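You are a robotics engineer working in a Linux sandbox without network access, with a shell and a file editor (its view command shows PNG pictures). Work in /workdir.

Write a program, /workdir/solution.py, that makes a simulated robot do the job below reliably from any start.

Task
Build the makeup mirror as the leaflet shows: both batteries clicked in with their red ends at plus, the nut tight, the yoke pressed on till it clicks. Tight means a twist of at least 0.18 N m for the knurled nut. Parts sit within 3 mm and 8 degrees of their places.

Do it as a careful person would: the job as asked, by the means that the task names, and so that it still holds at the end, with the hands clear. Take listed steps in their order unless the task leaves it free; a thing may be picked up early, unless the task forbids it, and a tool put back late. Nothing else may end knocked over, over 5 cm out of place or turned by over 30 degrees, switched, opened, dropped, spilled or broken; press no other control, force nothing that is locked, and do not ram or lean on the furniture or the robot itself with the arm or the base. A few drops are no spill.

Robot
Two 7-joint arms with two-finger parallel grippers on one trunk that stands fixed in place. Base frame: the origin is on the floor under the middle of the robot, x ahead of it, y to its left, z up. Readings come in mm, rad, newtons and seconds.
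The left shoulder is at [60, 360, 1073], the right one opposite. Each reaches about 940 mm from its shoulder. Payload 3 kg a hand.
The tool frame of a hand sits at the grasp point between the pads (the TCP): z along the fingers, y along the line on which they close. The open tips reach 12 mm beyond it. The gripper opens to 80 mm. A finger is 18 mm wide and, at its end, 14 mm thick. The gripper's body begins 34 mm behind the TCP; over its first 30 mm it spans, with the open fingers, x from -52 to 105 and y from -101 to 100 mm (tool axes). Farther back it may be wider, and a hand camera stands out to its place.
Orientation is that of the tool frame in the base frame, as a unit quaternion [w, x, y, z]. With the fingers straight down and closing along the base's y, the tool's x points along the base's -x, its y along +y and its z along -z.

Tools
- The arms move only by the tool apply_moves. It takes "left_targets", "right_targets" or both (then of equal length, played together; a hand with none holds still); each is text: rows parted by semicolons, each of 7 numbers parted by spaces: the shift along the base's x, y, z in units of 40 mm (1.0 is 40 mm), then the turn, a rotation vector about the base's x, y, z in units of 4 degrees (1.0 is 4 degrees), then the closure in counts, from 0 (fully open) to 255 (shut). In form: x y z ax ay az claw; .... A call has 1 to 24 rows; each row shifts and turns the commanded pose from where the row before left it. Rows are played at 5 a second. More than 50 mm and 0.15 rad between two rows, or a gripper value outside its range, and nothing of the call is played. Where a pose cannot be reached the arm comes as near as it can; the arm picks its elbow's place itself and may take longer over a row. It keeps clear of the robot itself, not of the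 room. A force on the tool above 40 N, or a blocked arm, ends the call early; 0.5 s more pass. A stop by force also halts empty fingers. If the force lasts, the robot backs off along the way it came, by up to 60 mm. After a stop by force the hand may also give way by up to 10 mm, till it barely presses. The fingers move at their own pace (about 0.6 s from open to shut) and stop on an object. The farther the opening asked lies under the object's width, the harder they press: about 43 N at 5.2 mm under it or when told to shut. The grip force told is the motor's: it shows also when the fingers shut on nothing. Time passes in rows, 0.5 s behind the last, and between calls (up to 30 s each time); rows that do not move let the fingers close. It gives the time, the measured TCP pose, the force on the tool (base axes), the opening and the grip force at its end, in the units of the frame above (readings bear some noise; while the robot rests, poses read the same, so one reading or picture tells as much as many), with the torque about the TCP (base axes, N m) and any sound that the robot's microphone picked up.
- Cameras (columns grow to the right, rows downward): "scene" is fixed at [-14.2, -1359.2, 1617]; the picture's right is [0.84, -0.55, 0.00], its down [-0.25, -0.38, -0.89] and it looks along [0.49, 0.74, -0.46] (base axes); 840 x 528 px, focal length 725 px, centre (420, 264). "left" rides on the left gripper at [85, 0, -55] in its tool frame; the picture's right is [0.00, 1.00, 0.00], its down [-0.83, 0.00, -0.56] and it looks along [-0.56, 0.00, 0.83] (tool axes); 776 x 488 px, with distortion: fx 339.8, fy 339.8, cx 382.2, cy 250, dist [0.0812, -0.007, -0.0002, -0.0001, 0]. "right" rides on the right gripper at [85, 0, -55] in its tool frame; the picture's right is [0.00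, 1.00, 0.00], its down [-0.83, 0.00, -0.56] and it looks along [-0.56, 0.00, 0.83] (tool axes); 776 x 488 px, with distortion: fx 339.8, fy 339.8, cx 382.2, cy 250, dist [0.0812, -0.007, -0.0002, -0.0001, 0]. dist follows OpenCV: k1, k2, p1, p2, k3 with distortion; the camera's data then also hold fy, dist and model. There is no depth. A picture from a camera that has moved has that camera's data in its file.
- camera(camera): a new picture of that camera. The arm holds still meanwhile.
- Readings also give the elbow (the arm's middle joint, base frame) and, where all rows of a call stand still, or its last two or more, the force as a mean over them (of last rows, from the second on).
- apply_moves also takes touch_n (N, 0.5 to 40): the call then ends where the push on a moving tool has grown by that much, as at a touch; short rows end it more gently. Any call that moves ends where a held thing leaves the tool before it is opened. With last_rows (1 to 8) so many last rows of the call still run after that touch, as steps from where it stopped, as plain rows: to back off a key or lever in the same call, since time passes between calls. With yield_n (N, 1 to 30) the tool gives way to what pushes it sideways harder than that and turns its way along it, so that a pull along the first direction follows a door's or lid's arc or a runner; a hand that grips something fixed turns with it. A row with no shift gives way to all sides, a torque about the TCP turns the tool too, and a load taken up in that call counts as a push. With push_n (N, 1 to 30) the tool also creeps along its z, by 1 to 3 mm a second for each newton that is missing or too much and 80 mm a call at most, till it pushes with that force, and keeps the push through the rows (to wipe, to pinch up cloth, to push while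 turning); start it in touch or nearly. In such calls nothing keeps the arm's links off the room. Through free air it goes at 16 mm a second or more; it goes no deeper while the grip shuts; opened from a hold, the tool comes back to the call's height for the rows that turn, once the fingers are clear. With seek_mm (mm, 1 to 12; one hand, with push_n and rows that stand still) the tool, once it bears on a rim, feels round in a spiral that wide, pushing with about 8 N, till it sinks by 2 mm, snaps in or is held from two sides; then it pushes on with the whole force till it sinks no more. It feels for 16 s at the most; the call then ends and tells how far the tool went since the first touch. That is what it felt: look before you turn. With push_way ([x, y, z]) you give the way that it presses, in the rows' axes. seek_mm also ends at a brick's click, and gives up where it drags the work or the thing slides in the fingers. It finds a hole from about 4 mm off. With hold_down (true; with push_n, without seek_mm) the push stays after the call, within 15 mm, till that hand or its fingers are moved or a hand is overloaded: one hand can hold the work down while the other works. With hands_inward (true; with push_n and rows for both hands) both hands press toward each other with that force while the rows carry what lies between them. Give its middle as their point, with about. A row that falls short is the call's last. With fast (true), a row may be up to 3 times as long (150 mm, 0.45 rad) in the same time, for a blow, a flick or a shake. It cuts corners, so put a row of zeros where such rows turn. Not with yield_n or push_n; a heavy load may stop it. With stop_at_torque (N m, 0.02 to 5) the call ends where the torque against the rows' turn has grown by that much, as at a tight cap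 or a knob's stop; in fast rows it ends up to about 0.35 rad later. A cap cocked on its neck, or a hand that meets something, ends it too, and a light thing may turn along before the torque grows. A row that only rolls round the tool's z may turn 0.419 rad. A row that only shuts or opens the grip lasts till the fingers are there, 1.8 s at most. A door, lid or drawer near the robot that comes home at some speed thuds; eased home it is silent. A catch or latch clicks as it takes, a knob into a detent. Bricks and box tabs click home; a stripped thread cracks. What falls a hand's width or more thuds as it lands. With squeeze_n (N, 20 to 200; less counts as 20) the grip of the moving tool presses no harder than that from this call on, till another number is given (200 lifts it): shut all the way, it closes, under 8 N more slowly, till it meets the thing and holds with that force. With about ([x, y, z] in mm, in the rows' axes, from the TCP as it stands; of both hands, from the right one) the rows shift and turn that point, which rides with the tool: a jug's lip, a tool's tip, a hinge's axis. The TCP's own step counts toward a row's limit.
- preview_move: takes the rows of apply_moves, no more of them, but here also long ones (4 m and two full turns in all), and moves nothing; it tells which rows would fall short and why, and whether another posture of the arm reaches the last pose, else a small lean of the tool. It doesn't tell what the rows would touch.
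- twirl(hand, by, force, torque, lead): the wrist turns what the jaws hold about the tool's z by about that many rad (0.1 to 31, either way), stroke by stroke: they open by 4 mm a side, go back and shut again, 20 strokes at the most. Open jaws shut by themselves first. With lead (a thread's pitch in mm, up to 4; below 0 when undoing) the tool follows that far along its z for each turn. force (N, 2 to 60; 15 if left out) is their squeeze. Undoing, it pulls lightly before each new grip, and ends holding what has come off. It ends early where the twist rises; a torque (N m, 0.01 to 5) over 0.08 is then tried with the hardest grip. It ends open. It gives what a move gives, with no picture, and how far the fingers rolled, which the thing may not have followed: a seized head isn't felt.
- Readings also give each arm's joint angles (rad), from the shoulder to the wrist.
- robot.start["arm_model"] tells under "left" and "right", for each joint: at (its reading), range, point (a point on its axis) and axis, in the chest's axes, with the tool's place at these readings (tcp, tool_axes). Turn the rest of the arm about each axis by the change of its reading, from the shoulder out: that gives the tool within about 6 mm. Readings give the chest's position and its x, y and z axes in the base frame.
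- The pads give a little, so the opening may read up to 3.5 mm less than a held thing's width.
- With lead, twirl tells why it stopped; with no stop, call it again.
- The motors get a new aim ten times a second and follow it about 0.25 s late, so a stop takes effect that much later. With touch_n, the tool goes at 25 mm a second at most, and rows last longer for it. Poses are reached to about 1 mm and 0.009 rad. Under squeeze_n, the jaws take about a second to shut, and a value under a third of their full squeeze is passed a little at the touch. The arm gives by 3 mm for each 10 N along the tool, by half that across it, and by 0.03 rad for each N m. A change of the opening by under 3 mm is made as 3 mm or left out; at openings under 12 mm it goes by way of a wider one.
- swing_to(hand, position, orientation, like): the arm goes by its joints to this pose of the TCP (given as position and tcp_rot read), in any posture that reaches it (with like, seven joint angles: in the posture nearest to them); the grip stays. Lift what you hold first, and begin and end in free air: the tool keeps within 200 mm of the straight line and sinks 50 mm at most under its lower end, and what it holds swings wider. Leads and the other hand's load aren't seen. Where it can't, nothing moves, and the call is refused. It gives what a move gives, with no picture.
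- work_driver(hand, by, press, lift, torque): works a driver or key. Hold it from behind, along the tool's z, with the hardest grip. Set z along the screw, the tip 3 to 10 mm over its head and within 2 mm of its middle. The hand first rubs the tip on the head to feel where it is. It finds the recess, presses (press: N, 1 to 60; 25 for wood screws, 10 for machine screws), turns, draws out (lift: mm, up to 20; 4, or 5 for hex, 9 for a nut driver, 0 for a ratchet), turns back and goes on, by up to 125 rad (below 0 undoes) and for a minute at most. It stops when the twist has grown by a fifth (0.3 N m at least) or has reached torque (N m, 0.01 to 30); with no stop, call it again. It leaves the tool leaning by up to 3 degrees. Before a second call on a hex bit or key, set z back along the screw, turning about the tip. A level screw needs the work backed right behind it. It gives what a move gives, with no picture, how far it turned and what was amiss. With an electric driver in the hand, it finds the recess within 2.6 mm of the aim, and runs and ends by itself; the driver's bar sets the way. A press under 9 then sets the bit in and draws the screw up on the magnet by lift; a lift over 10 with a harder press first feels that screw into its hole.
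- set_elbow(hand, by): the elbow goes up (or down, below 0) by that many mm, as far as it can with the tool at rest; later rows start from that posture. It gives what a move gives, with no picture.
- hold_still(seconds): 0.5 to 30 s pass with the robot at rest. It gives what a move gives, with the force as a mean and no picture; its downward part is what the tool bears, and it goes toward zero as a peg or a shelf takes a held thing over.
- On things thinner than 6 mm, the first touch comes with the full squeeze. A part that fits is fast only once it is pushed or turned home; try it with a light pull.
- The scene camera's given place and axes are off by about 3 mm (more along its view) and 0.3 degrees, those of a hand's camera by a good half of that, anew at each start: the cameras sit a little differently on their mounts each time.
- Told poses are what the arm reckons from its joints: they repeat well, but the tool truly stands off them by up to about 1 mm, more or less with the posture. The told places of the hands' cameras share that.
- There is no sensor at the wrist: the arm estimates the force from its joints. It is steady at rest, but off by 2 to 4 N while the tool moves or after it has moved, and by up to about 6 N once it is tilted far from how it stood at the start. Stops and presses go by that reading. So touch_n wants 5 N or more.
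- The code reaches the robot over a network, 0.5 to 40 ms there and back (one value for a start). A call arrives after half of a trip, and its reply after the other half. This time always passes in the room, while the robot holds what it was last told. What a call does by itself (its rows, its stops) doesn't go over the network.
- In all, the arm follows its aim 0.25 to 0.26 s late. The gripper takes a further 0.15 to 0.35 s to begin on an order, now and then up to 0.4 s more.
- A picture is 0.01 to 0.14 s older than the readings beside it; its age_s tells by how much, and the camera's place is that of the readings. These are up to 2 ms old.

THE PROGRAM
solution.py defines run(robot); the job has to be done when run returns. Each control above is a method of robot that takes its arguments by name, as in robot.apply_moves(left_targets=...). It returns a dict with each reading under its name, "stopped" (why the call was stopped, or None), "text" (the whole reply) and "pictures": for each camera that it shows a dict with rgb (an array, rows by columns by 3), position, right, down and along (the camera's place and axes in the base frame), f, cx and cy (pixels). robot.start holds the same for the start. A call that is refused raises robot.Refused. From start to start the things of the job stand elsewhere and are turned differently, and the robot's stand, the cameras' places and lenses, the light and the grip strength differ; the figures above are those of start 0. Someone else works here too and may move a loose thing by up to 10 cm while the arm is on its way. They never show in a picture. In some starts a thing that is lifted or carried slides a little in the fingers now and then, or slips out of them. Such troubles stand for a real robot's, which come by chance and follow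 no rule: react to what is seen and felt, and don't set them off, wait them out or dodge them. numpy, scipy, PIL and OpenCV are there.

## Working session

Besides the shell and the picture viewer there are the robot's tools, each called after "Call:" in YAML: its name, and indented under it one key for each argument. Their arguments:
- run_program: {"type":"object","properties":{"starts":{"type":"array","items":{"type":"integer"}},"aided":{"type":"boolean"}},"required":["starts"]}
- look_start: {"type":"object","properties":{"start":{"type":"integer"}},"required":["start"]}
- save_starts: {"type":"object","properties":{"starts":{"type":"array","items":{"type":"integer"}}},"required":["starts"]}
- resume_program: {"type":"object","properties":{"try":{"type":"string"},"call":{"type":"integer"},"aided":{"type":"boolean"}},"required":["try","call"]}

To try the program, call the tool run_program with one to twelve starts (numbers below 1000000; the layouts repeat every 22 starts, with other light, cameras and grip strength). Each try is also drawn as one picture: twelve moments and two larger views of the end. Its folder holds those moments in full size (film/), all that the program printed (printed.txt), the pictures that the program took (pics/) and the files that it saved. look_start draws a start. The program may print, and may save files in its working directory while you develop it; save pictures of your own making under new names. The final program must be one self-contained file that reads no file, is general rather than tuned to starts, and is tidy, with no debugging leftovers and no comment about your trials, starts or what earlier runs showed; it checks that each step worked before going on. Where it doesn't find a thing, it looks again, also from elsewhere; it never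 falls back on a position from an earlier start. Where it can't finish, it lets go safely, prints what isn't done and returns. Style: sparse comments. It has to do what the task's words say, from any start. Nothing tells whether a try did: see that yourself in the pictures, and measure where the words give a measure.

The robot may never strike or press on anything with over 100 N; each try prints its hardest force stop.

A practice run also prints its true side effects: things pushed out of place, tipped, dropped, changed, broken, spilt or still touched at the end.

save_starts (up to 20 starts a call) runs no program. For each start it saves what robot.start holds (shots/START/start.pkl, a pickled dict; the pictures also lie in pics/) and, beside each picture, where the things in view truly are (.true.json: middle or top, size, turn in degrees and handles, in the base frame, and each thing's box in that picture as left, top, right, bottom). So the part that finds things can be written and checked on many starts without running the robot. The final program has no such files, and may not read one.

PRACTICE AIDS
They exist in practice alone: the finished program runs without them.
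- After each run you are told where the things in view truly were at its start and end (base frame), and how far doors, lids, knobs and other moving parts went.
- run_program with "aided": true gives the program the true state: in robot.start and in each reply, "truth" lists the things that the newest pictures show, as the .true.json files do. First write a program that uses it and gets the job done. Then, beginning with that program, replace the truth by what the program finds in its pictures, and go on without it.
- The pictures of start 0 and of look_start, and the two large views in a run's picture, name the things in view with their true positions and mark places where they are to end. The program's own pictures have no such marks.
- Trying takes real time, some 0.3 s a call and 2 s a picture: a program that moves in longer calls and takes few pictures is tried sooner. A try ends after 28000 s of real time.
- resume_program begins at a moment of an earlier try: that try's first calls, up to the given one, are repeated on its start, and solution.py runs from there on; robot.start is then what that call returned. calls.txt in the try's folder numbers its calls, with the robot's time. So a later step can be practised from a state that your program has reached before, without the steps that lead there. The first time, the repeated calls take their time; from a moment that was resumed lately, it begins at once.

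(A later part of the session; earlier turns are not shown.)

```bash
cd /workdir; sed -n 1,420p solution.py
```

```text
import collections
import functools
import itertools
import math
import re
from dataclasses import dataclass

import cv2
import numpy as np
from scipy import ndimage
from scipy.spatial import cKDTree
from scipy.spatial.transform import Rotation as Rot

X, Y, Z = np.eye(3)
SIDES = (-1, 1)
TABLE = 740.0
inv = np.linalg.inv
norm = np.linalg.norm


# ---------------------------------------------------------------- geometry

def turn(axis, degrees):
    return Rot.from_rotvec(np.radians(degrees) * np.asarray(axis, float)).as_matrix()


def frame(position=(0, 0, 0), rotation=np.eye(3)):
    T = np.eye(4)
    T[:3, :3], T[:3, 3] = rotation, position
    return T


def nudge(six):
    return frame(six[:3], Rot.from_rotvec(six[3:], degrees=True).as_matrix())


def six_of(T):
    return np.r_[T[:3, 3], Rot.from_matrix(T[:3, :3]).as_rotvec(degrees=True)]


def apply(T, points):
    return np.asarray(points, float) @ T[:3, :3].T + T[:3, 3]


def unit(v):
    return v / np.maximum(norm(v, axis=-1, keepdims=True), 1e-9)


def cross(a, b):
    return np.array([a[1] * b[2] - a[2] * b[1], a[2] * b[0] - a[0] * b[2], a[0] * b[1] - a[1] * b[0]])


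def wrap(degrees):
    return (degrees + 180) % 360 - 180


def heading(v):
    return math.degrees(math.atan2(v[1], v[0]))


def line(a, b, spacing):
    a, b = np.asarray(a, float), np.asarray(b, float)
    n = max(2, round(norm(b - a) / spacing))
    share = (np.arange(n) + 1) / (n + 1)
    return a + share[:, None] * (b - a), np.tile(unit(b - a), (n, 1))


def ring(radius, height, count=12):
    angle = np.arange(count) * 2 * np.pi / count
    return np.c_[radius * np.cos(angle), radius * np.sin(angle), np.full(count, height)]


def mirrored(*points):
    return [(s * x, t * y, z) for x, y, z in points for s in SIDES for t in (SIDES if y else (1,))]


def grid_of(xs, ys, zs):
    return np.stack(np.meshgrid(xs, ys, zs), -1).reshape(-1, 3).astype(float)


class Stroke:
    solid = False

    def __init__(self, a, b):
        self.a, self.b = a, b

    def edges(self, eye, spacing):
        yield line(self.a, self.b, spacing)

    def raised(self, height):
        return Stroke(self.a + height * Z, self.b + height * Z)


class Cylinder:
    """Its shown edges are among the end circles (a, b) and the sides (s)."""

    def __init__(self, a, b, radius, shown="abs", solid=True):
        self.a, self.b = np.array(a, float), np.array(b, float)
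        self.radius, self.shown, self.solid = radius, shown, solid
        self.length = norm(self.b - self.a)
        self.axis = (self.b - self.a) / self.length

    def edges(self, eye, spacing):
        away = eye - self.a
        away = away - (away @ self.axis) * self.axis
        e1 = unit(away)
        e2 = np.cross(self.axis, e1)
        count = int(np.clip(2 * np.pi * self.radius / spacing, 12, 120))
        angle = np.linspace(0, 2 * np.pi, count, endpoint=False)[:, None]
        cos, sin = np.cos(angle), np.sin(angle)
        for key, end in (("a", self.a), ("b", self.b)):
            if key in self.shown:
                yield end + self.radius * (cos * e1 + sin * e2), cos * e2 - sin * e1
        if "s" in self.shown and self.radius < 0.8 * norm(away):
            near = self.radius / norm(away)
            for side in SIDES:
                offset = self.radius * (near * e1 + side * math.sqrt(1 - near ** 2) * e2)
                yield line(self.a + offset, self.b + offset, spacing)

    def raised(self, height):
        return Cylinder(self.a + height * Z, self.b + height * Z, self.radius, self.shown, self.solid)

    def skin(self, spacing):
        e1 = unit(np.cross(self.axis, (0.6, 0.7, 0.3)))
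        spokes = np.concatenate([ring(r, 0, max(6, round(2 * np.pi * r / spacing)))
                                 for r in np.arange(self.radius, 0, -2 * spacing)])
        spokes = spokes[:, :2] @ [e1, np.cross(self.axis, e1)]
        return np.concatenate([spokes + middle for middle in np.linspace(self.a, self.b, 2 + int(self.length / spacing))])

    def span(self, origin, rays, shrink):
        origin = origin - self.a
        height, climb = origin @ self.axis, rays @ self.axis + 1e-9
        o, d = origin - height * self.axis, rays - climb[:, None] * self.axis
        dd, od = (d * d).sum(1) + 1e-9, d @ o
        half = np.sqrt(np.maximum(od ** 2 - dd * (o @ o - (self.radius - shrink) ** 2), 0))
        ends = np.sort([(shrink - height) / climb, (self.length - shrink - height) / climb], axis=0)
        return np.maximum((-od - half) / dd, ends[0]), np.minimum((-od + half) / dd, ends[1])


class Box:
    """Its shown edges are those along the named axes."""

    def __init__(self, xs, ys, zs, shown="xyz", solid=True):
        self.limits, self.shown, self.solid = np.sort(np.array([xs, ys, zs], float)), shown, solid

    def edges(self, eye, spacing):
        for axis, key in enumerate("xyz"):
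            i, j = (axis + 1) % 3, (axis + 2) % 3
            for u in self.limits[i] if key in self.shown else ():
                for v in self.limits[j]:
                    ends = np.zeros((2, 3))
                    ends[:, axis], ends[:, i], ends[:, j] = self.limits[axis], u, v
                    yield line(*ends, spacing)

    def raised(self, height):
        return Box(*(self.limits + height * Z[:, None]), self.shown, self.solid)

    def skin(self, spacing):
        return grid_of(*[np.linspace(low, high, 2 + int((high - low) / spacing)) for low, high in self.limits])

    def span(self, origin, rays, shrink):
        t = np.sort([(self.limits[:, 0] + shrink - origin) / (rays + 1e-9),
                     (self.limits[:, 1] - shrink - origin) / (rays + 1e-9)], axis=0)
        return t[0].max(1), t[1].min(1)


def post(radius, low, high, shown="abs"):
    return Cylinder((0, 0, low), (0, 0, high), radius, shown)


def circle(radius, height):
    return Cylinder((0, 0, height - 1), (0, 0, height), radius, "b", solid=False)


def hidden(solids, T, eye, points, shrink):
    origin = apply(inv(T), eye)
    rays = apply(inv(T), points) - origin
    blocked = np.zeros(len(points), bool)
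    for solid in solids:
        if solid.solid:
            enter, leave = solid.span(origin, rays, shrink)
            blocked |= (leave > np.maximum(enter, 0)) & (enter < 1)
    return blocked


def outline(solids, eye, spacing):
    points, tangents = map(np.concatenate, zip(*[edge for solid in solids for edge in solid.edges(eye, spacing)]))
    seen = ~hidden(solids, np.eye(4), eye, points, 0.25)
    return points[seen], tangents[seen]


def fingers(width):
    steps = ((9.5, 0, 15, -9, 12), (10, 8, 20, -19, -9), (11, 9, 27, -45, -19))
    return [Box((-half, half), (side * (width / 2 + inner), side * (width / 2 + outer)), (low, high), "")
            for side in SIDES for half, inner, outer, low, high in steps]


# ---------------------------------------------------------------- pictures

def camera_pose(picture):
    axes = np.column_stack([picture[key] for key in ("right", "down", "along")])
    return frame(picture["position"], Rot.from_matrix(axes).as_matrix())


class View:
    """A hand camera's picture. pose is the camera's, tool the hand's; cover lists what blocks the view."""

    def __init__(self, picture, pose, tool, cover=(), wood=None):
        self.picture, self.pose, self.tool, self.cover, self.wood = picture, pose, tool, list(cover), wood
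        self.eye = pose[:3, 3]
        r, g, b = cv2.split(cv2.GaussianBlur(picture["rgb"].astype(np.float32), (0, 0), 0.7))
        self.tones = cv2.merge([(r + g + b) / 3, r - g, g - b])

    def colours(self):
        return colour_maps(self.picture["rgb"], wood_colour(self) if self.wood is None else self.wood)

    def moved(self, by):
        return View(self.picture, frame(by) @ self.pose, frame(by) @ self.tool, [(solids, frame(by) @ T) for solids, T in self.cover])

    def project(self, points):
        picture = self.picture
        local = apply(inv(self.pose), points)
        x, y = np.moveaxis(np.clip(local[..., :2] / np.maximum(local[..., 2:], 1), -2, 2), -1, 0)
        k1, k2, p1, p2, k3 = picture["dist"]
        r = x * x + y * y
        gain = 1 + r * (k1 + r * (k2 + r * k3))
        return np.stack([picture["f"] * (x * gain + 2 * p1 * x * y + p2 * (r + 2 * x * x)) + picture["cx"],
                         picture["fy"] * (y * gain + 2 * p2 * x * y + p1 * (r + 2 * y * y)) + picture["cy"]], -1)

    def sees(self, points, margin=4):
        pixels = self.project(points)
        seen = ((pixels > margin) & (pixels < np.array(self.tones.shape[1::-1]) - margin)).all(1)
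        for solids, T in self.cover:
            seen &= ~hidden(solids, T, self.eye, points, -1)
        return seen

    def shade(self, colour, pixels):
        """How much the pixels look like a material, or with "no " before its name, unlike it."""
        likeness = cv2.remap(self.colours[colour.split()[-1]], pixels, None, cv2.INTER_LINEAR) / np.float32(255)
        return 1 - likeness if colour.startswith("no ") else likeness

    def sample(self, colour, points):
        """The mean shade of those of the points that are in sight."""
        seen = self.sees(points)
        if not seen.any():
            return 0.0
        return float(self.shade(colour, np.float32(self.project(points[seen]))[None]).mean())

    def lookup(self, grid):
        """Pixels for a grid of points, and weights that favour near, unblocked sight."""
        coarse = grid[::3, ::3].reshape(-1, 3)
        weight = self.sees(coarse) * (400 / norm(coarse - self.eye, axis=1)) ** 3
        weight = weight.reshape(grid[::3, ::3].shape[:2]).repeat(3, 0).repeat(3, 1)[:grid.shape[0], :grid.shape[1]]
        return np.float32(self.project(grid)), np.float32(weight)

    def profiles(self, pixels, normals, offsets):
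        """Edge strength across each pixel, at the given offsets along its normal."""
        along = normals[:, ::-1] * (1, -1)
        ends = np.r_[offsets[0] - 1, offsets[0] - 0.5, offsets, offsets[-1] + 0.5, offsets[-1] + 1]
        spots = pixels[:, None] + ends[:, None] * normals[:, None]
        rows = [cv2.remap(self.tones, np.float32(spots + k * along[:, None]), None, cv2.INTER_CUBIC,
                          borderMode=cv2.BORDER_REPLICATE) for k in (-1.3, 0, 1.3)]
        mean = sum(rows) / 3
        across = norm(mean[:, 3:-1] - mean[:, 1:-3], axis=2)
        askew = norm(rows[2] - rows[0], axis=2)[:, 2:-2] / 2.6
        return across, np.maximum(across - askew, 0)


def edge_terms(solids, T, pivot, view, reach):
    """Edge strengths across a model's visible outline, and how a nudge of the pivot moves that outline."""
    eye = apply(inv(T), view.eye)
    points, tangents = outline(solids, eye, norm(eye) / 90)
    points, tangents = apply(T, points), tangents @ T[:3, :3].T
    pixels = view.project(points)
    ahead = view.project(points + 0.1 * tangents) - pixels
    keep = view.sees(points) & (norm(ahead, axis=1) * norm(points - view.eye, axis=1) > 6)
    if not keep.any():
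        return None
    points, pixels, normals = points[keep], pixels[keep], unit(ahead[keep])[:, ::-1] * (1, -1)
    moves = [view.project(apply(pivot @ nudge(step) @ inv(pivot), points)) - pixels for step in 0.1 * np.eye(6)]
    slopes = np.stack([(move * normals).sum(1) * 10 for move in moves], 1)
    trust = np.minimum(1, norm(points - view.eye, axis=1) / 100) ** 3
    return (slopes, trust, *view.profiles(pixels, normals, np.arange(-reach, reach + 0.1, 0.5)))


def nearest_edges(across, clean, reach):
    offsets = np.arange(-reach, reach + 0.1, 0.5)[1:-1]
    before, middle, after = across[:, :-2], across[:, 1:-1], across[:, 2:]
    peaks = (middle >= before) & (middle > after)
    strength = clean[:, 1:-1] ** 2 / (clean[:, 1:-1] ** 2 + 4.0 ** 2) * peaks
    pick = np.arange(len(across)), (strength * np.exp(-(offsets / reach) ** 2)).argmax(1)
    bend = np.minimum(before[pick] - 2 * middle[pick] + after[pick], -1e-6)
    return offsets[pick[1]] + np.clip(0.25 * (before[pick] - after[pick]) / bend, -0.5, 0.5), strength[pick]


def best_nudge(slopes, clean, reach, spread):
    """A seeded random search for the nudge that puts most of the outline on edges."""
    rows, dice = np.arange(len(slopes)), np.random.default_rng(0)
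    size = np.minimum(spread, 0.4 * reach / np.maximum(np.sqrt((slopes ** 2).mean(0)), 1e-3))
    leaders = np.zeros((1, 6))
    for scale in (1, 0.4, 0.2, 0.1):
        merit = clean / (clean + 8)
        merit = cv2.GaussianBlur(merit, (0, 0), 1 + 0.2 * reach * scale, sigmaY=0.1)
        merit[:, [0, -1]] = 0
        trials = np.resize(leaders, (1200, 6))
        trials[len(leaders):] += scale * size * dice.normal(size=(1200 - len(leaders), 6))
        columns = np.clip(np.rint(2 * (trials @ slopes.T + reach)), 0, merit.shape[1] - 1).astype(int)
        scores = merit[rows, columns].mean(1) - 0.002 * ((trials / spread) ** 2).sum(1)
        leaders = trials[np.argsort(-scores)[:12]]
    return leaders[0]


def fit(solids, T, views, spread, pivot=None, search=8):
    """Lays a model's edges on those in the pictures. spread is the doubt (mm, degrees) in the pivot's axes.

    Gives the pose and the share of the visible outline that lies on edges."""
    pivot = T if pivot is None else pivot
    spread = np.maximum(spread, 1e-3)
    grip, total, share = inv(pivot) @ T, np.zeros(6), 0.0
    for stage, reach in enumerate((search, 3, 2.5, 2, 2)):
        moved = pivot @ nudge(total)
        terms = [edge_terms(solids, moved @ grip, moved, view, reach) for view in views]
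        terms = [term for term in terms if term is not None]
        if sum(len(term[0]) for term in terms) < 12:
            return T, 0.0
        slopes, trust, across, clean = map(np.concatenate, zip(*terms))
        if stage == 0:
            total = best_nudge(slopes, clean, reach, spread) if search > 3 else total
            continue
        gaps, strength = nearest_edges(across, clean, reach)
        step = np.zeros(6)
        for soft in (0.7 * reach, 0.4 * reach, 0.3 * reach):
            weights = trust * strength / (1 + ((gaps - slopes @ step) / soft) ** 2) ** 2
            step = np.linalg.solve(slopes.T * weights @ slopes + np.diag(spread ** -2.0),
                                   slopes.T @ (weights * gaps) - total / spread ** 2)
        total = total + step
        share = np.mean(strength * np.exp(-(gaps - slopes @ step) ** 2 / 2))
    return pivot @ nudge(total) @ grip, share


def best(fits):
    return max(fits, key=lambda option: option[1])


PADS = [Stroke((x0, side * y0, z0), (x1, side * y1, z1)) for side in SIDES for x0, y0, z0, x1, y1, z1 in (
    (9, 49.3, 9, 9, 49.35, -5), (9, 41, 10.4, 9, 48, 10.4), (9, 47.9, -5, -9, 48.3, -4.6),
    (-9, 48, -4.4, -9, 40.5, -4.2), (-9, 40.2, -4, -9, 40.15, 1.5), (9, 54.25, 9, 9, 54.25, -5))]


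def yoke_arc(degrees):
    a = math.radians(degrees)
    return np.array([67.7 * math.sin(a), 0, -66 * math.cos(a)]) * (1 - 0.022 * math.sin(2 * a) ** 2) + 79.5 * Z


def across(radius, half, shown="abs", solid=True):
    return Cylinder((0, -half, 0), (0, half, 0), radius, shown, solid)


SLOT = 27.0
ROD = [post(5.4, 16, 76, "s"), post(5.9, 76, 92, "s"), post(5, 92, 94, "")]
BLADE = [Box((-4.35, 4.35), (-2.35, 2.35), (94, 108))]
HOLDERS = [solid for y in (-SLOT, SLOT) for s in SIDES for solid in (
    Box((26 * s, 29.5 * s), (y - 9, y + 9), (16, 30.7), "y"),
    Box((17 * s, 23 * s), (y + 7.5, y + 10.4), (16, 27.2), "x"),
    Box((17 * s, 23 * s), (y - 7.5, y - 10.4), (16, 27.2), "x"),
    Stroke((34, y + 0.8 * s, 16), (43.5, y + 0.8 * s, 16)),
    Stroke((38.7 + 0.8 * s, y - 4.8, 16), (38.7 + 0.8 * s, y + 4.8, 16)))]
BASE = [post(64.8, 0, 15.7, "b"), circle(57.7, 16)] + HOLDERS + ROD + BLADE
BATTERY = [Cylinder((-24.5, 0, 0), (11.5, 0, 0), 6.9), Cylinder((11.5, 0, 0), (24, 0, 0), 6.9, "bs")]
COVER = [post(64.8, 0, 24, "ab"), post(13.7, 24, 38.8, "bs"), circle(6.2, 38.8), circle(61, 0)]
COLUMN = [post(10.92, 0.6, 24.3)] + [circle(r, 12.45 + s * h) for s in SIDES for r, h in ((6.11, 11.65), (7.23, 12.5), (10.45, 12.5))]
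NUT = [post(15.55, 0, 11.9, "ab"), circle(6.2, 11.9), circle(7.5, 0)]
YOKE = [post(10.45, 0.3, 20.7)] + [solid for s in SIDES for solid in (
    Box((60.2 * s, 76 * s), (-8.45, 8.45), (72.5, 91.3), "xz"), Stroke((76 * s, -8, 91.3), (76 * s, 8, 91.3)),
    *[Cylinder(yoke_arc(s * a), yoke_arc(s * (a + 10)), 4.06, "s") for a in range(5, 80, 10)])]
HEAD = [across(57.8, 5), across(53.75, 8.2, "ab"), across(43.6, 8.2, "ab", solid=False)] + [
    Box((56 * s, 71.6 * s), (-3.8, 3.8), (-7.3, 7.3)) for s in SIDES]


def ramp(values, low, high):
    return np.clip((values - low) / (high - low), 0, 1)


def wood_colour(view):
    x, y = np.mgrid[520:900:8, -620:340:8]
    points = np.c_[x.ravel(), y.ravel(), np.full(x.size, TABLE)]
    u, v = view.project(points[view.sees(points)]).astype(int).T
    colours = view.picture["rgb"][v, u].astype(float)
    warmth = (colours[:, 0] + 4) / (colours[:, 2] + 4)
    return np.median(colours[warmth > 0.8 * np.percentile(warmth, 90)], 0)


def colour_maps(rgb, wood):
    """How much each pixel looks like each material, judged against the table's wood."""
    smooth = cv2.GaussianBlur(rgb.astype(np.float32), (0, 0), 0.8)
    r, g, b = cv2.split(np.log((smooth + 4) / np.float32(wood + 4)))
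    hue, warmth = r - 2 * g + b, (r - b) / 2
    plain = ramp(warmth, -0.14, -0.22) * ramp(hue, 0.2, 0.1)
    maps = dict(copper=ramp(hue, 0.05, 0.12) * ramp(hue, 0.6, 0.4) * ramp(warmth, -0.25, -0.15),
                brass=ramp(hue, -0.08, -0.16), blue=ramp(g - b, -0.45, -0.65) * ramp(r - g, 0, -0.25),
                red=ramp(hue, 0.3, 0.6) * ramp(r - g, -0.1, 0.15), white=plain * ramp(g, 0.4, 0.6),
                grey=plain * ramp(g, 0.7, 0.55), dark=ramp(g, -0.2, -0.6),
                wood=ramp(abs(hue), 0.1, 0.05) * ramp(warmth, -0.16, -0.08))
    return {name: np.uint8(255 * values) for name, values in maps.items()}


def detect(probes, stance, yaws, views, area, cell, count=3):
    """Slides a pattern of (colour, points) over an area; gives the best (score, pose) pairs."""
    probes = [(colour, apply(stance, points)) for colour, points in probes]
    levels = [2 * np.round(points[:, 2] / 2) for _, points in probes]
    pad = int(max(norm(points[:, :2], axis=1).max() for _, points in probes) / cell) + 2
    xs, ys = (np.arange(low - pad * cell, high + pad * cell, cell) for low, high in area)
    grid = np.stack(np.meshgrid(xs, ys, [0.0], indexing="ij"), -1)[:, :, 0]
    shape, layers = (len(xs) - 2 * pad, len(ys) - 2 * pad), {}
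    for height in np.unique(np.concatenate(levels)):
        lookups = [(view, *view.lookup(grid + height * Z)) for view in views]
        for colour in {colour for (colour, _), heights in zip(probes, levels) if height in heights}:
            total = sum(weight * view.shade(colour, pixels) for view, pixels, weight in lookups)
            layers[colour, height] = (total + 0.004) / (sum(weight for _, _, weight in lookups) + 0.01)
```

```bash
cd /workdir; sed -n 420,850p solution.py
```

```text
            layers[colour, height] = (total + 0.004) / (sum(weight for _, _, weight in lookups) + 0.01)
    top, top_yaw = np.zeros(shape, np.float32), np.zeros(shape)
    for yaw in yaws:
        score = np.ones(shape, np.float32)
        for (colour, points), heights in zip(probes, levels):
            total = np.zeros(shape, np.float32)
            for (x, y, _), height in zip(points @ turn(Z, yaw).T, heights):
                i, j = pad + round(x / cell), pad + round(y / cell)
                total += layers[colour, height][i:i + shape[0], j:j + shape[1]]
            score *= total / len(points)
        top_yaw[score > top] = yaw
        top = np.maximum(top, score)
    found = []
    for _ in range(count):
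        i, j = np.unravel_index(top.argmax(), shape)
        pose = frame((xs[i + pad], ys[j + pad], 0), turn(Z, top_yaw[i, j])) @ stance
        found.append((float(top[i, j]) ** (1 / len(probes)), pose))
        cv2.circle(top, (int(j), int(i)), int(20 / cell), 0, -1)
    return found


def carve(colours, views, area, known, cell=3):
    """The corner of a grid over an area, and for each colour the cells that show it and lie off the known points."""
    xs, ys, zs = (np.arange(*limits, cell) for limits in (*area, (TABLE, TABLE + 51 * cell)))
    shapes = np.zeros((len(colours), len(xs), len(ys), len(zs)), bool)
    for i in range(0, len(xs), 12):
        slab = np.stack(np.meshgrid(xs[i:i + 12], ys, zs, indexing="ij"), -1)
        lookups = [(view, *view.lookup(slab.reshape(len(slab), -1, 3))) for view in views]
        seen = sum(weight > 0 for _, _, weight in lookups).reshape(slab.shape[:3])
        wood, *votes = (sum((weight > 0) * view.shade(colour, pixels) for view, pixels, weight in lookups).reshape(seen.shape)
                        for colour in ["wood"] + colours)
        for shape, count in zip(shapes[:, i:i + 12], votes):
            shown = (wood < 0.7) & (seen > 1) & (count > 0.45 * seen + 0.2)
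            shape[shown] = known.query(slab[shown], distance_upper_bound=6)[0] > 5
    return np.array([xs[0], ys[0], zs[0]]), shapes


def detect_tilted(probes, views, area, known, count=8, cell=3):
    """A seeded random search for a pattern of (colour, points) at any tilt; gives the best (score, pose) pairs."""
    corner, shapes = carve([colour for colour, _ in probes], views, area, known, cell)
    if not all(shape.any() for shape in shapes):
        return []
    fields = [np.float32(ndimage.distance_transform_edt(~shape, cell)) for shape in shapes]
    middle = np.mean(probes[0][1], 0)
    patterns = [points - middle for _, points in probes]

    def misfit(turns, places, scale):
        cells = [(points @ turns.as_matrix().transpose(0, 2, 1) + places[:, None] - corner) / cell for points in patterns]
        gaps = [ndimage.map_coordinates(field, np.moveaxis(at, -1, 0), order=1, cval=50) for field, at in zip(fields, cells)]
        return np.mean([(gap ** 2 / (gap ** 2 + scale ** 2)).mean(1) for gap in gaps], 0)

    dice, size = np.random.default_rng(0), norm(patterns[0], axis=1).max()
    turns = Rot.random(8000, dice)
    places = corner + cell * dice.choice(np.argwhere(shapes[0]), len(turns)) - turns.apply(dice.choice(patterns[0], len(turns)))
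    for scale in (20, 12, 7, 4, 2.5):
        costs = misfit(turns, places, scale)
        for _ in range(14):
            steps = 0.5 * scale * dice.random((len(turns), 1)) * dice.normal(size=(2, len(turns), 3))
            new_turns, new_places = Rot.from_rotvec(1.5 * steps[0] / size) * turns, places + steps[1]
            new_costs = misfit(new_turns, new_places, scale)
            better = (new_costs < costs)[:, None]
            turns = Rot.from_quat(np.where(better, new_turns.as_quat(), turns.as_quat()))
            places, costs = np.where(better, new_places, places), np.minimum(new_costs, costs)
        kept = np.argsort(costs)[:len(costs) // 3]
        turns, places, costs = turns[kept], places[kept], costs[kept]
    return [(1 - cost, frame(place - R @ middle, R)) for cost, place, R in zip(costs[:count], places, turns.as_matrix())]


# ---------------------------------------------------------------- finding the parts

def on_table(height, rotation=np.eye(3)):
    return frame((0, 0, TABLE + height), rotation)


def upright_ring(radius, y, angles):
    return [(radius * math.sin(a), y, radius * math.cos(a)) for a in np.radians(angles)]


@dataclass
class Stance:
    """A way for a thing to lie: the (colour, points) that show it, its pose at the origin, and the yaws and
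    heights to try."""
    colours: list
    pose: np.ndarray
    yaws: range = range(1)
    lifts: tuple = (0,)


SHEET = frame((0, 0, 0), turn(X, -30))
LEAFLET = [Box((-211, 211), (0, 2), (0, 305))]
SOLIDS = {"leaflet": LEAFLET, "base": BASE, "head": HEAD, "yoke": YOKE, "cover": COVER, "battery": BATTERY, "nut": NUT,
          "column": COLUMN, "battery rest": [Box((-45, 45), (-40, 40), (-15, -7))],
          "yoke rest": [Box((-40, 40), (-40, 40), (-12, 0)), post(4, 0, 15)],
          "head rest": [Box((-85, 85), (-40, 40), (-73, -61))] + [Box((60 * s, 77 * s), (-9, 9), (-61, 5.5)) for s in SIDES]}
BATTERY_COLOURS = [("blue", grid_of(range(-20, 8, 6), 0, 0)), ("red", grid_of((15, 19, 22), 0, 0)),
                   ("no blue", grid_of((-18, -6, 6), (-12, 12), 0))]
YOKE_COLOURS = [("copper", [yoke_arc(a) for a in range(-75, 76, 10)]), ("copper", ring(6, 18, 6)),
                ("copper", mirrored((74.5, 0, 90), (68, 7, 90), (62, 7, 90)))]
COVER_COLOURS = [("white", np.r_[ring(60, 24, 16), ring(35, 24, 8)]), ("no white", ring(80, 14, 16)),
                 ("no copper", ring(66, 20, 16)), ("white", ring(30, 24, 16))]
NUT_COLOURS = [("brass", ring(11, 12)), ("no brass", ring(22, 10))]
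COLUMN_COLOURS = [("copper", np.r_[ring(8.8, 24, 8), ring(4, 6, 4)]), ("no copper", ring(19, 20))]
LAID_OUT = {
    "leaflet": Stance([("white", grid_of(range(-200, 201, 50), 0, (8, 40))), ("white", grid_of((-204, 204), 0, (8, 40))),
                       ("wood", grid_of(range(-200, 201, 25), -9, -5)), ("no white", grid_of((-220, 220), -2, (-3, 3)))],
                      on_table(0) @ SHEET, range(-135, -44, 2)),
    "base": Stance([("copper", ring(61.5, 16, 16)), ("white", ring(53, 16, 16)), ("no white", ring(70, 16))], on_table(0)),
    "head": Stance([("copper", upright_ring(58, 0, range(-70, 71, 14))), ("white", upright_ring(49, 8, range(0, 360, 20))),
                    ("no white", upright_ring(38, 8, range(0, 360, 30))), ("no wood", mirrored((66, 0, 7)))],
                   on_table(73), range(0, 360, 5)),
    "yoke": Stance(YOKE_COLOURS + [("no copper", mirrored((18, 14, 16), (35, 14, 24), (48, 14, 34)))], on_table(12), range(0, 180, 3)),
    "cover": Stance(COVER_COLOURS, on_table(0)),
    "battery": Stance(BATTERY_COLOURS, on_table(15), range(0, 360, 10)),
    "nut": Stance(NUT_COLOURS + [("no white", ring(26, 10))], on_table(0)),
    "column": Stance(COLUMN_COLOURS + [("dark", ring(2, 24, 4)), ("no white", ring(26, 12))], on_table(0)),
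}
ON_ITS_SIDE = turn(Y, 90)
FALLEN = {
    "base": [LAID_OUT["base"]],
    "head": [Stance(LAID_OUT["head"].colours, on_table(73), range(0, 360, 5), (0, 106)),
             Stance([("copper", upright_ring(56, 5, range(0, 360, 20))), ("white", upright_ring(49, 8, range(0, 360, 20))),
                     ("no white", upright_ring(38, 8, range(0, 360, 30))), ("brass", mirrored((64, 0, 3), (68, 0, -3)))],
                    on_table(8.2, turn(X, 90)), range(0, 180, 4), (0, 12))],
    "yoke": [Stance(LAID_OUT["yoke"].colours, on_table(0), range(0, 180, 3), (0, 12, 94)),
             Stance(YOKE_COLOURS + [("no copper", mirrored((18, 0, 32), (35, 0, 42), (25, 0, 2), (48, 0, 14), (45, 0, 75)))],
                    on_table(10.4, turn(X, 91)), range(0, 360, 3), (0, 12))],
    "cover": [Stance(COVER_COLOURS, on_table(0), lifts=(0, 12, 16)), Stance(COVER_COLOURS, on_table(38.8, turn(X, 180)), lifts=(0, 12))],
    "battery": [Stance(BATTERY_COLOURS, on_table(7), range(0, 360, 10), (0, 8, 16, 24))],
    "nut": [Stance(NUT_COLOURS, on_table(0), lifts=(0, 12, 40, 80, 90)),
            Stance([("brass", grid_of(0, (-11, -5, 5, 11), (3, 9))), ("no brass", grid_of(0, (-9, 0, 9), (-14, 26)))],
                   on_table(15.5, ON_ITS_SIDE), range(0, 180, 10))],
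    "column": [Stance(COLUMN_COLOURS + [("no copper", ring(2, 24, 4))], on_table(0), lifts=(0, 12, 40, 55)),
               Stance([("copper", grid_of(-6, (-6, 0, 6), (3, 12, 21))), ("no copper", grid_of(0, (-17, 17), (3, 12, 21))),
                       ("no copper", grid_of(0, (-7, 0, 7), (-12, 37)))], on_table(10.8, ON_ITS_SIDE), range(0, 180, 10), (0, 12, 40))],
    "head rest": [Stance([("no wood", mirrored((78, 33, -61), (40, 33, -61), (0, 33, -61), (30, 0, -61))),
                          ("wood", mirrored((95, 25, -73), (60, 50, -73), (0, 50, -73)))], on_table(73), range(0, 180, 3))],
}
TILTED = {
    "head": [("copper", upright_ring(56, 4, range(0, 360, 20))), ("white", upright_ring(49, 8, range(0, 360, 20))),
             ("brass", mirrored((65, 0, 0)))],
    "yoke": [("copper", [yoke_arc(a) for a in range(-75, 76, 10)] + mirrored((68, 0, 75), (68, 0, 87), (4, 0, 4), (4, 0, 17)))],
    "cover": [("white", np.r_[ring(62, 22), ring(62, 4), ring(35, 23, 6), ring(10, 37, 6)])],
    "battery": BATTERY_COLOURS[:2],
    "nut": [("brass", np.r_[ring(14, 2), ring(14, 10)])],
    "column": [("copper", np.r_[ring(9, 2), ring(9, 23)])],
}
SKINS = {name: np.concatenate([solid.skin(14 if name == "leaflet" else 6) for solid in solids if solid.solid])
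         for name, solids in SOLIDS.items()}
ON_TABLE = np.array([4, 4, 0.8, 0.2, 0.2, 4])
ANYHOW = np.array([5, 5, 6, 8, 8, 8])
ROUND = ("cover", "column", "nut")
WHOLE_TABLE = (400, 1130), (-720, 480)


def upright_pivot(T):
    return frame(T[:3, 3])


def middle_of(name, T):
    return apply(T, SKINS[name].mean(0))


def levelled(name, T):
    """The same pose, rolled so that the y axis of a lying cylinder is level."""
    if name != "battery" and (name not in ROUND or abs(T[2, 2]) > 0.999):
        return T
    axis = T[:3, 0 if name == "battery" else 2]
    side = unit(np.cross(Z, axis))
    columns = [axis, side, np.cross(axis, side)] if name == "battery" else [np.cross(side, axis), side, axis]
    return frame(T[:3, 3], np.column_stack(columns))


def settled(name, T):
    """The same pose, raised if it reaches into the table."""
    return shifted(T, max(0, TABLE - apply(T, SKINS[name])[:, 2].min()) * Z)


def sightings(name, stances, views, area=WHOLE_TABLE, known=None):
    """The poses in which a thing seems to lie in an area, the likeliest first; also those in which it leans on known points."""
    found = []
    for stance, lift in [(stance, lift) for stance in stances for lift in stance.lifts]:
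        for score, T in detect(stance.colours, shifted(stance.pose, lift * Z), stance.yaws, views, area, 3):
            if score > 0.6:
                near = sorted(views, key=lambda view: norm(view.eye - T[:3, 3]))[:4]
                T, share = fit(SOLIDS[name], T, near, ON_TABLE, upright_pivot(T))
                found.append((score ** 2 * share, T))
    for score, T in detect_tilted(TILTED[name], views, area, known) if known and name in TILTED else ():
        T, share = fit(SOLIDS[name], T, views, ANYHOW, frame(middle_of(name, T)), 10)
        skin = apply(T, SKINS[name])
        if skin[:, 2].min() > TABLE - 4:
            found.append((score ** 2 * share * (0.8 if known.query(skin)[0].min() < 7 else 0.6), T))
    found.sort(key=lambda pair: -pair[0])
    poses = [T for merit, T in found if merit > 0.13]
    spots = np.array([middle_of(name, T)[:2] for T in poses])
    return [T for i, T in enumerate(poses) if (norm(spots[:i] - spots[i], axis=1) > 13).all()]


# ---------------------------------------------------------------- arms

DOWN = np.diag([-1.0, 1.0, -1.0])
OPEN = 80.0
Posture = collections.namedtuple("Posture", "wrist forearm pin bend roll")


class Trouble(Exception):
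    """A step did not go as planned."""


def hand(yaw, lean=0.0, roll=0.0):
    """Fingers down with the camera toward yaw + 180; lean raises the camera's side."""
    return turn(Z, yaw) @ turn(X, roll) @ turn(Y, lean) @ DOWN


def shifted(T, by):
    return frame(T[:3, 3] + by, T[:3, :3])


def lifted(T, by):
    """A hand pose drawn back as steeply as it can be without a finger crossing the gap between them."""
    return shifted(T, by * unit(Z - T[2, 1] * T[:3, 1]))


def spins(axis, angles):
    return [frame(rotation=turn(axis, angle)) for angle in angles]


def tilt_and_yaw(T):
    axis = np.cross(-Z, T[:3, 2])
    tilt = unit(axis) * math.atan2(norm(axis), -T[2, 2])
    return tilt, heading(-Rot.from_rotvec(-tilt).apply(T[:3, 0]))


def gap(A, B):
    return norm(A[:3, 3] - B[:3, 3]), norm(six_of(inv(A) @ B)[3:])


class Arm:
    def __init__(self, robot, side):
        self.robot, self.side, self.reading, self.opening = robot, side, robot.start, OPEN
        chest = frame(robot.start["chest position"], np.transpose(robot.start["chest axes"]))
        self.shoulder = apply(chest, robot.start["arm_model"][side]["point"][0])
        model = robot.start["arm_model"][side]
        self.roll_range = np.sort(np.degrees(model["range"][6]) * np.dot(model["axis"][6], model["tool_axes"][2]))
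        self.mount = inv(self.pose) @ camera_pose(robot.start["pictures"][side])
        self.first_shot = robot.start["pictures"][side], self.pose
        self.calibrated, self.wood, self.clicked = False, None, False

    def read(self, name):
        return np.array(self.reading[f"{self.side}_{name}"], float)

    @property
    def pose(self):
        return frame(self.read("position"), Rot.from_quat(np.roll(self.read("tcp_rot"), -1)).as_matrix())

    @property
    def width(self):
        return float(self.read("grip_width"))

    def posture(self, T):
        """Estimates the wrist's centre, the directions of the forearm and the wrist's pin, and its bend and roll."""
        flange, z = apply(T, (0, 0, -207)), T[:3, 2]
        wrist = flange - 88 * unit(flange - self.shoulder)
        for _ in range(3):
            span = wrist - self.shoulder
            length = min(max(norm(span), 100), 719)
            corner = math.acos((length ** 2 + 393 ** 2 - 327 ** 2) / (2 * length * 393)) + 0.21
            across_arm = unit(cross(Z, span))
            forearm = (math.cos(corner) * span + math.sin(corner) * cross(across_arm, span)) / norm(span)
            pin = cross(forearm, z)
            sign = 1 if pin @ across_arm > -0.3 * norm(pin) else -1
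            pin = sign * unit(pin)
            wrist = flange - 88 * cross(z, pin)
        bend = sign * math.degrees(math.acos(np.clip(forearm @ z, -1, 1)))
        roll = math.degrees(math.atan2(cross(pin, T[:3, 1]) @ z, pin @ T[:3, 1]))
        middle = self.roll_range.mean()
        return Posture(wrist, forearm, pin, bend, middle + wrap(roll - middle))

    def slack(self, T):
        """How far a pose lies inside the arm's reach; below 0 it is out of reach."""
        wrist, _, _, bend, roll = self.posture(T)
        # With the wrist nearly straight, the forearm takes over some of the roll.
        spare_roll = min(roll - self.roll_range[0], self.roll_range[1] - roll) - 5 + max(0, 25 - abs(bend))
        return min(714 - norm(wrist - self.shoulder), bend + 10, 3 * spare_roll)

    def route(self, start, goal, step=40.0, other_way=False):
        """Poses from start to goal, turning the way round that keeps the wrist in its range."""
        (tilt0, yaw0), (tilt1, yaw1) = tilt_and_yaw(start), tilt_and_yaw(goal)
        radial0, radial1 = (heading(T[:3, 3] - self.shoulder) for T in (start, goal))
        wanted = radial1 - radial0 - (self.posture(goal).roll - self.posture(start).roll)
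        swing = wrap(yaw1 - yaw0)
        if abs(swing) > 20:
            swing += 360 * round((wanted - swing) / 360)
        swing -= other_way * math.copysign(360, swing)
        shift = goal[:3, 3] - start[:3, 3]
        tilting = np.degrees(tilt1 - tilt0)
        angle = max(norm(tilting + swing * Rot.from_rotvec(tilt).apply(Z)) for tilt in (tilt0, tilt1))
        count = math.ceil(max(norm(shift) / step, max(angle, math.hypot(swing, norm(tilting))) / 8, 1))
        speeds = np.r_[0.3, 0.7, np.ones(count - 2), 0.7, 0.3] if count > 1 else np.ones(1)
        return [frame(start[:3, 3] + k * shift, Rot.from_rotvec(tilt0 + k * (tilt1 - tilt0)).as_matrix()
                      @ hand(yaw0 + k * swing)) for k in np.cumsum(speeds) / speeds.sum()]

    def rows(self, start, poses):
        claw = round(255 * (1 - self.opening / OPEN))
        for a, b in zip([start] + poses, poses):
            spin = Rot.from_matrix(b[:3, :3] @ a[:3, :3].T).as_rotvec(degrees=True)
            yield " ".join(f"{v:.4f}" for v in np.r_[(b[:3, 3] - a[:3, 3]) / 40, spin / 4]) + f" {claw}"

    def misses(self, poses):
        """Asks the robot where along the poses the arm would fall short; counts from the end, which is 0."""
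        poses = poses[::-math.ceil(len(poses) / 24)][::-1]
        try:
            text = self.robot.preview_move(**{f"{self.side}_targets": ";".join(self.rows(self.pose, poses))})["text"]
        except self.robot.Refused:
            return [0]
        listed = re.search(r"fall short: rows? ([\d, ]+)", text)
        return [len(poses) - int(row) for row in re.findall(r"\d+", listed[1])] if listed else []

    def reaches(self, *goals, by=()):
        """Whether the arm would get to each of the goals in turn, after going by some poses."""
        poses = list(by)
        for goal in goals:
            poses += self.route(poses[-1] if poses else self.pose, goal)
            if 0 in self.misses(poses):
                return False
        return True

    def play(self, poses, **options):
        """Moves through the poses; gives why the robot stopped early, or None."""
        rows = list(self.rows(self.pose, poses))
        for i in range(0, len(rows), 24):
            self.reading = self.robot.apply_moves(**{f"{self.side}_targets": ";".join(rows[i:i + 24])}, **options)
            self.clicked |= bool(re.search(r"^heard.*(snap|click)", self.reading["text"], re.M))
            if self.reading["stopped"]:
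                break
        return self.reading["stopped"]

    def move(self, goal, step=40.0, **options):
        return self.play(self.route(self.pose, goal, step), **options)

    def go(self, goal, step=40.0, within=None, **options):
        """A move through free air."""
        for _ in range(3):
            stopped = self.move(goal, step, **options)
            if stopped:
                raise Trouble(stopped)
            distance, angle = gap(self.pose, goal)
            if distance < (within or 3) and angle < (within or 2) or max(distance, angle) > 15:
                break
        if distance > 4 or angle > 3:
            raise Trouble("a pose was out of reach")

    def lower(self, depth, force=8, step=4.0):
        """Goes straight down till it touches something; tells whether it did."""
        return bool(self.move(shifted(self.pose, -depth * Z), step, touch_n=force))

    def rise(self, height, step=20.0):
        stopped = self.move(shifted(self.pose, height * Z), step)
        if stopped:
            raise Trouble(stopped)

    def spin(self, degrees, step=20.0, **options):
        """Turns the downward hand about its own axis, anticlockwise from above."""
        count = math.ceil(abs(degrees) / step + 1e-6)
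        speeds = np.r_[0.4, np.ones(count), 0.4]
        return self.play([self.pose @ spin for spin in spins(-Z, degrees * np.cumsum(speeds) / speeds.sum())], **options)

    def seek(self):
        """Feels round for the hole under a part that bears on a rim."""
        self.play([self.pose] * 3, push_n=10, seek_mm=6, push_way=[0, 0, -1])

    def press(self):
        """Presses straight down, harder each time, till something has clicked; tells whether it has."""
        for force, step in ((24, 1.2), (32, 1.2), (39, 1.2), (39, 2.5), (39, 4)):
            self.lower(22, force, step)
            if self.clicked:
                return True
        return False

    def untwist(self):
        """Brings the joints back to their usual posture, high over the table."""
        self.rise(max(1100 - self.pose[2, 3], 10))
        self.reading = self.robot.swing_to(hand=self.side, position=[620, math.copysign(220, self.shoulder[1]), 1120],
                                           orientation=[0, 0, 1, 0], like=list(self.robot.start[f"{self.side}_joint angles"]))

    def jaws(self, opening):
        self.opening = opening
        self.play([self.pose] * 2)
        return self.width

    def view_of(self, picture, tool):
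        return View(picture, tool @ self.mount, tool, [(fingers(self.width), tool)], self.wood)

    def look(self):
        view = self.view_of(self.robot.camera(camera=self.side)["pictures"][self.side], self.pose)
        return view

    def calibrate(self, picture, tool):
        """Corrects the camera's mount by where the open fingers show in a picture."""
        camera = tool @ self.mount
        seen, share = fit(PADS, tool, [View(picture, camera, tool)], np.array([1.5, 1.5, 2.5, 0.15, 0.15, 0.15]), camera, 30)
        if share > 0.65:
            self.mount, self.calibrated = inv(seen) @ camera, True


# ---------------------------------------------------------------- grips and room to move

HAND = [Box((-20.5, 20.5), (-101, 101), (-60, -34)), Box((-28, 28), (-101, 101), (-105, -60)),
        Box((-52, -20), (-17, 17), (-82, -45)), Box((78, 112), (-18, 18), (-82, -50)),
        Box((20, 55), (-9, 9), (-100, -80)), Box((55, 85), (-9, 9), (-92, -70)), Box((-48, 48), (-48, 48), (-260, -105))]
HAND_CORNERS = np.concatenate([grid_of(*box.limits) for box in HAND])
FAR = 32.0
NOTHING = np.zeros((0, 3))
Grip = collections.namedtuple("Grip", "cost pose width fits", defaults=[True])
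Plan = collections.namedtuple("Plan", "cost grip")
Relay = collections.namedtuple("Relay", "cost grip place ways")


def distance_to(boxes, T, points):
    limits, points = np.array([box.limits for box in boxes]), T[:3, :3].T @ points.T - (T[:3, 3] @ T[:3, :3])[:, None]
    points = points[:, ((points > limits[..., :1].min(0) - FAR) & (points < limits[..., 1:].max(0) + FAR)).all(0)]
    beyond = np.maximum(limits[..., :1] - points, points - limits[..., 1:])
    return (norm(np.maximum(beyond, 0), axis=1) + np.minimum(beyond.max(1), 0)).min(initial=FAR)


def distance_to_limb(end, direction, length, radius, points):
    points = points[points[:, 2] > end[2] - 2 * radius - FAR]
    along = np.clip((end - points) @ direction, 0, length)
    return min(norm(points - end + along[:, None] * direction, axis=1).min(initial=math.inf), end[2] - TABLE) - radius


def stand(x, y, z, rotation=np.eye(3)):
```

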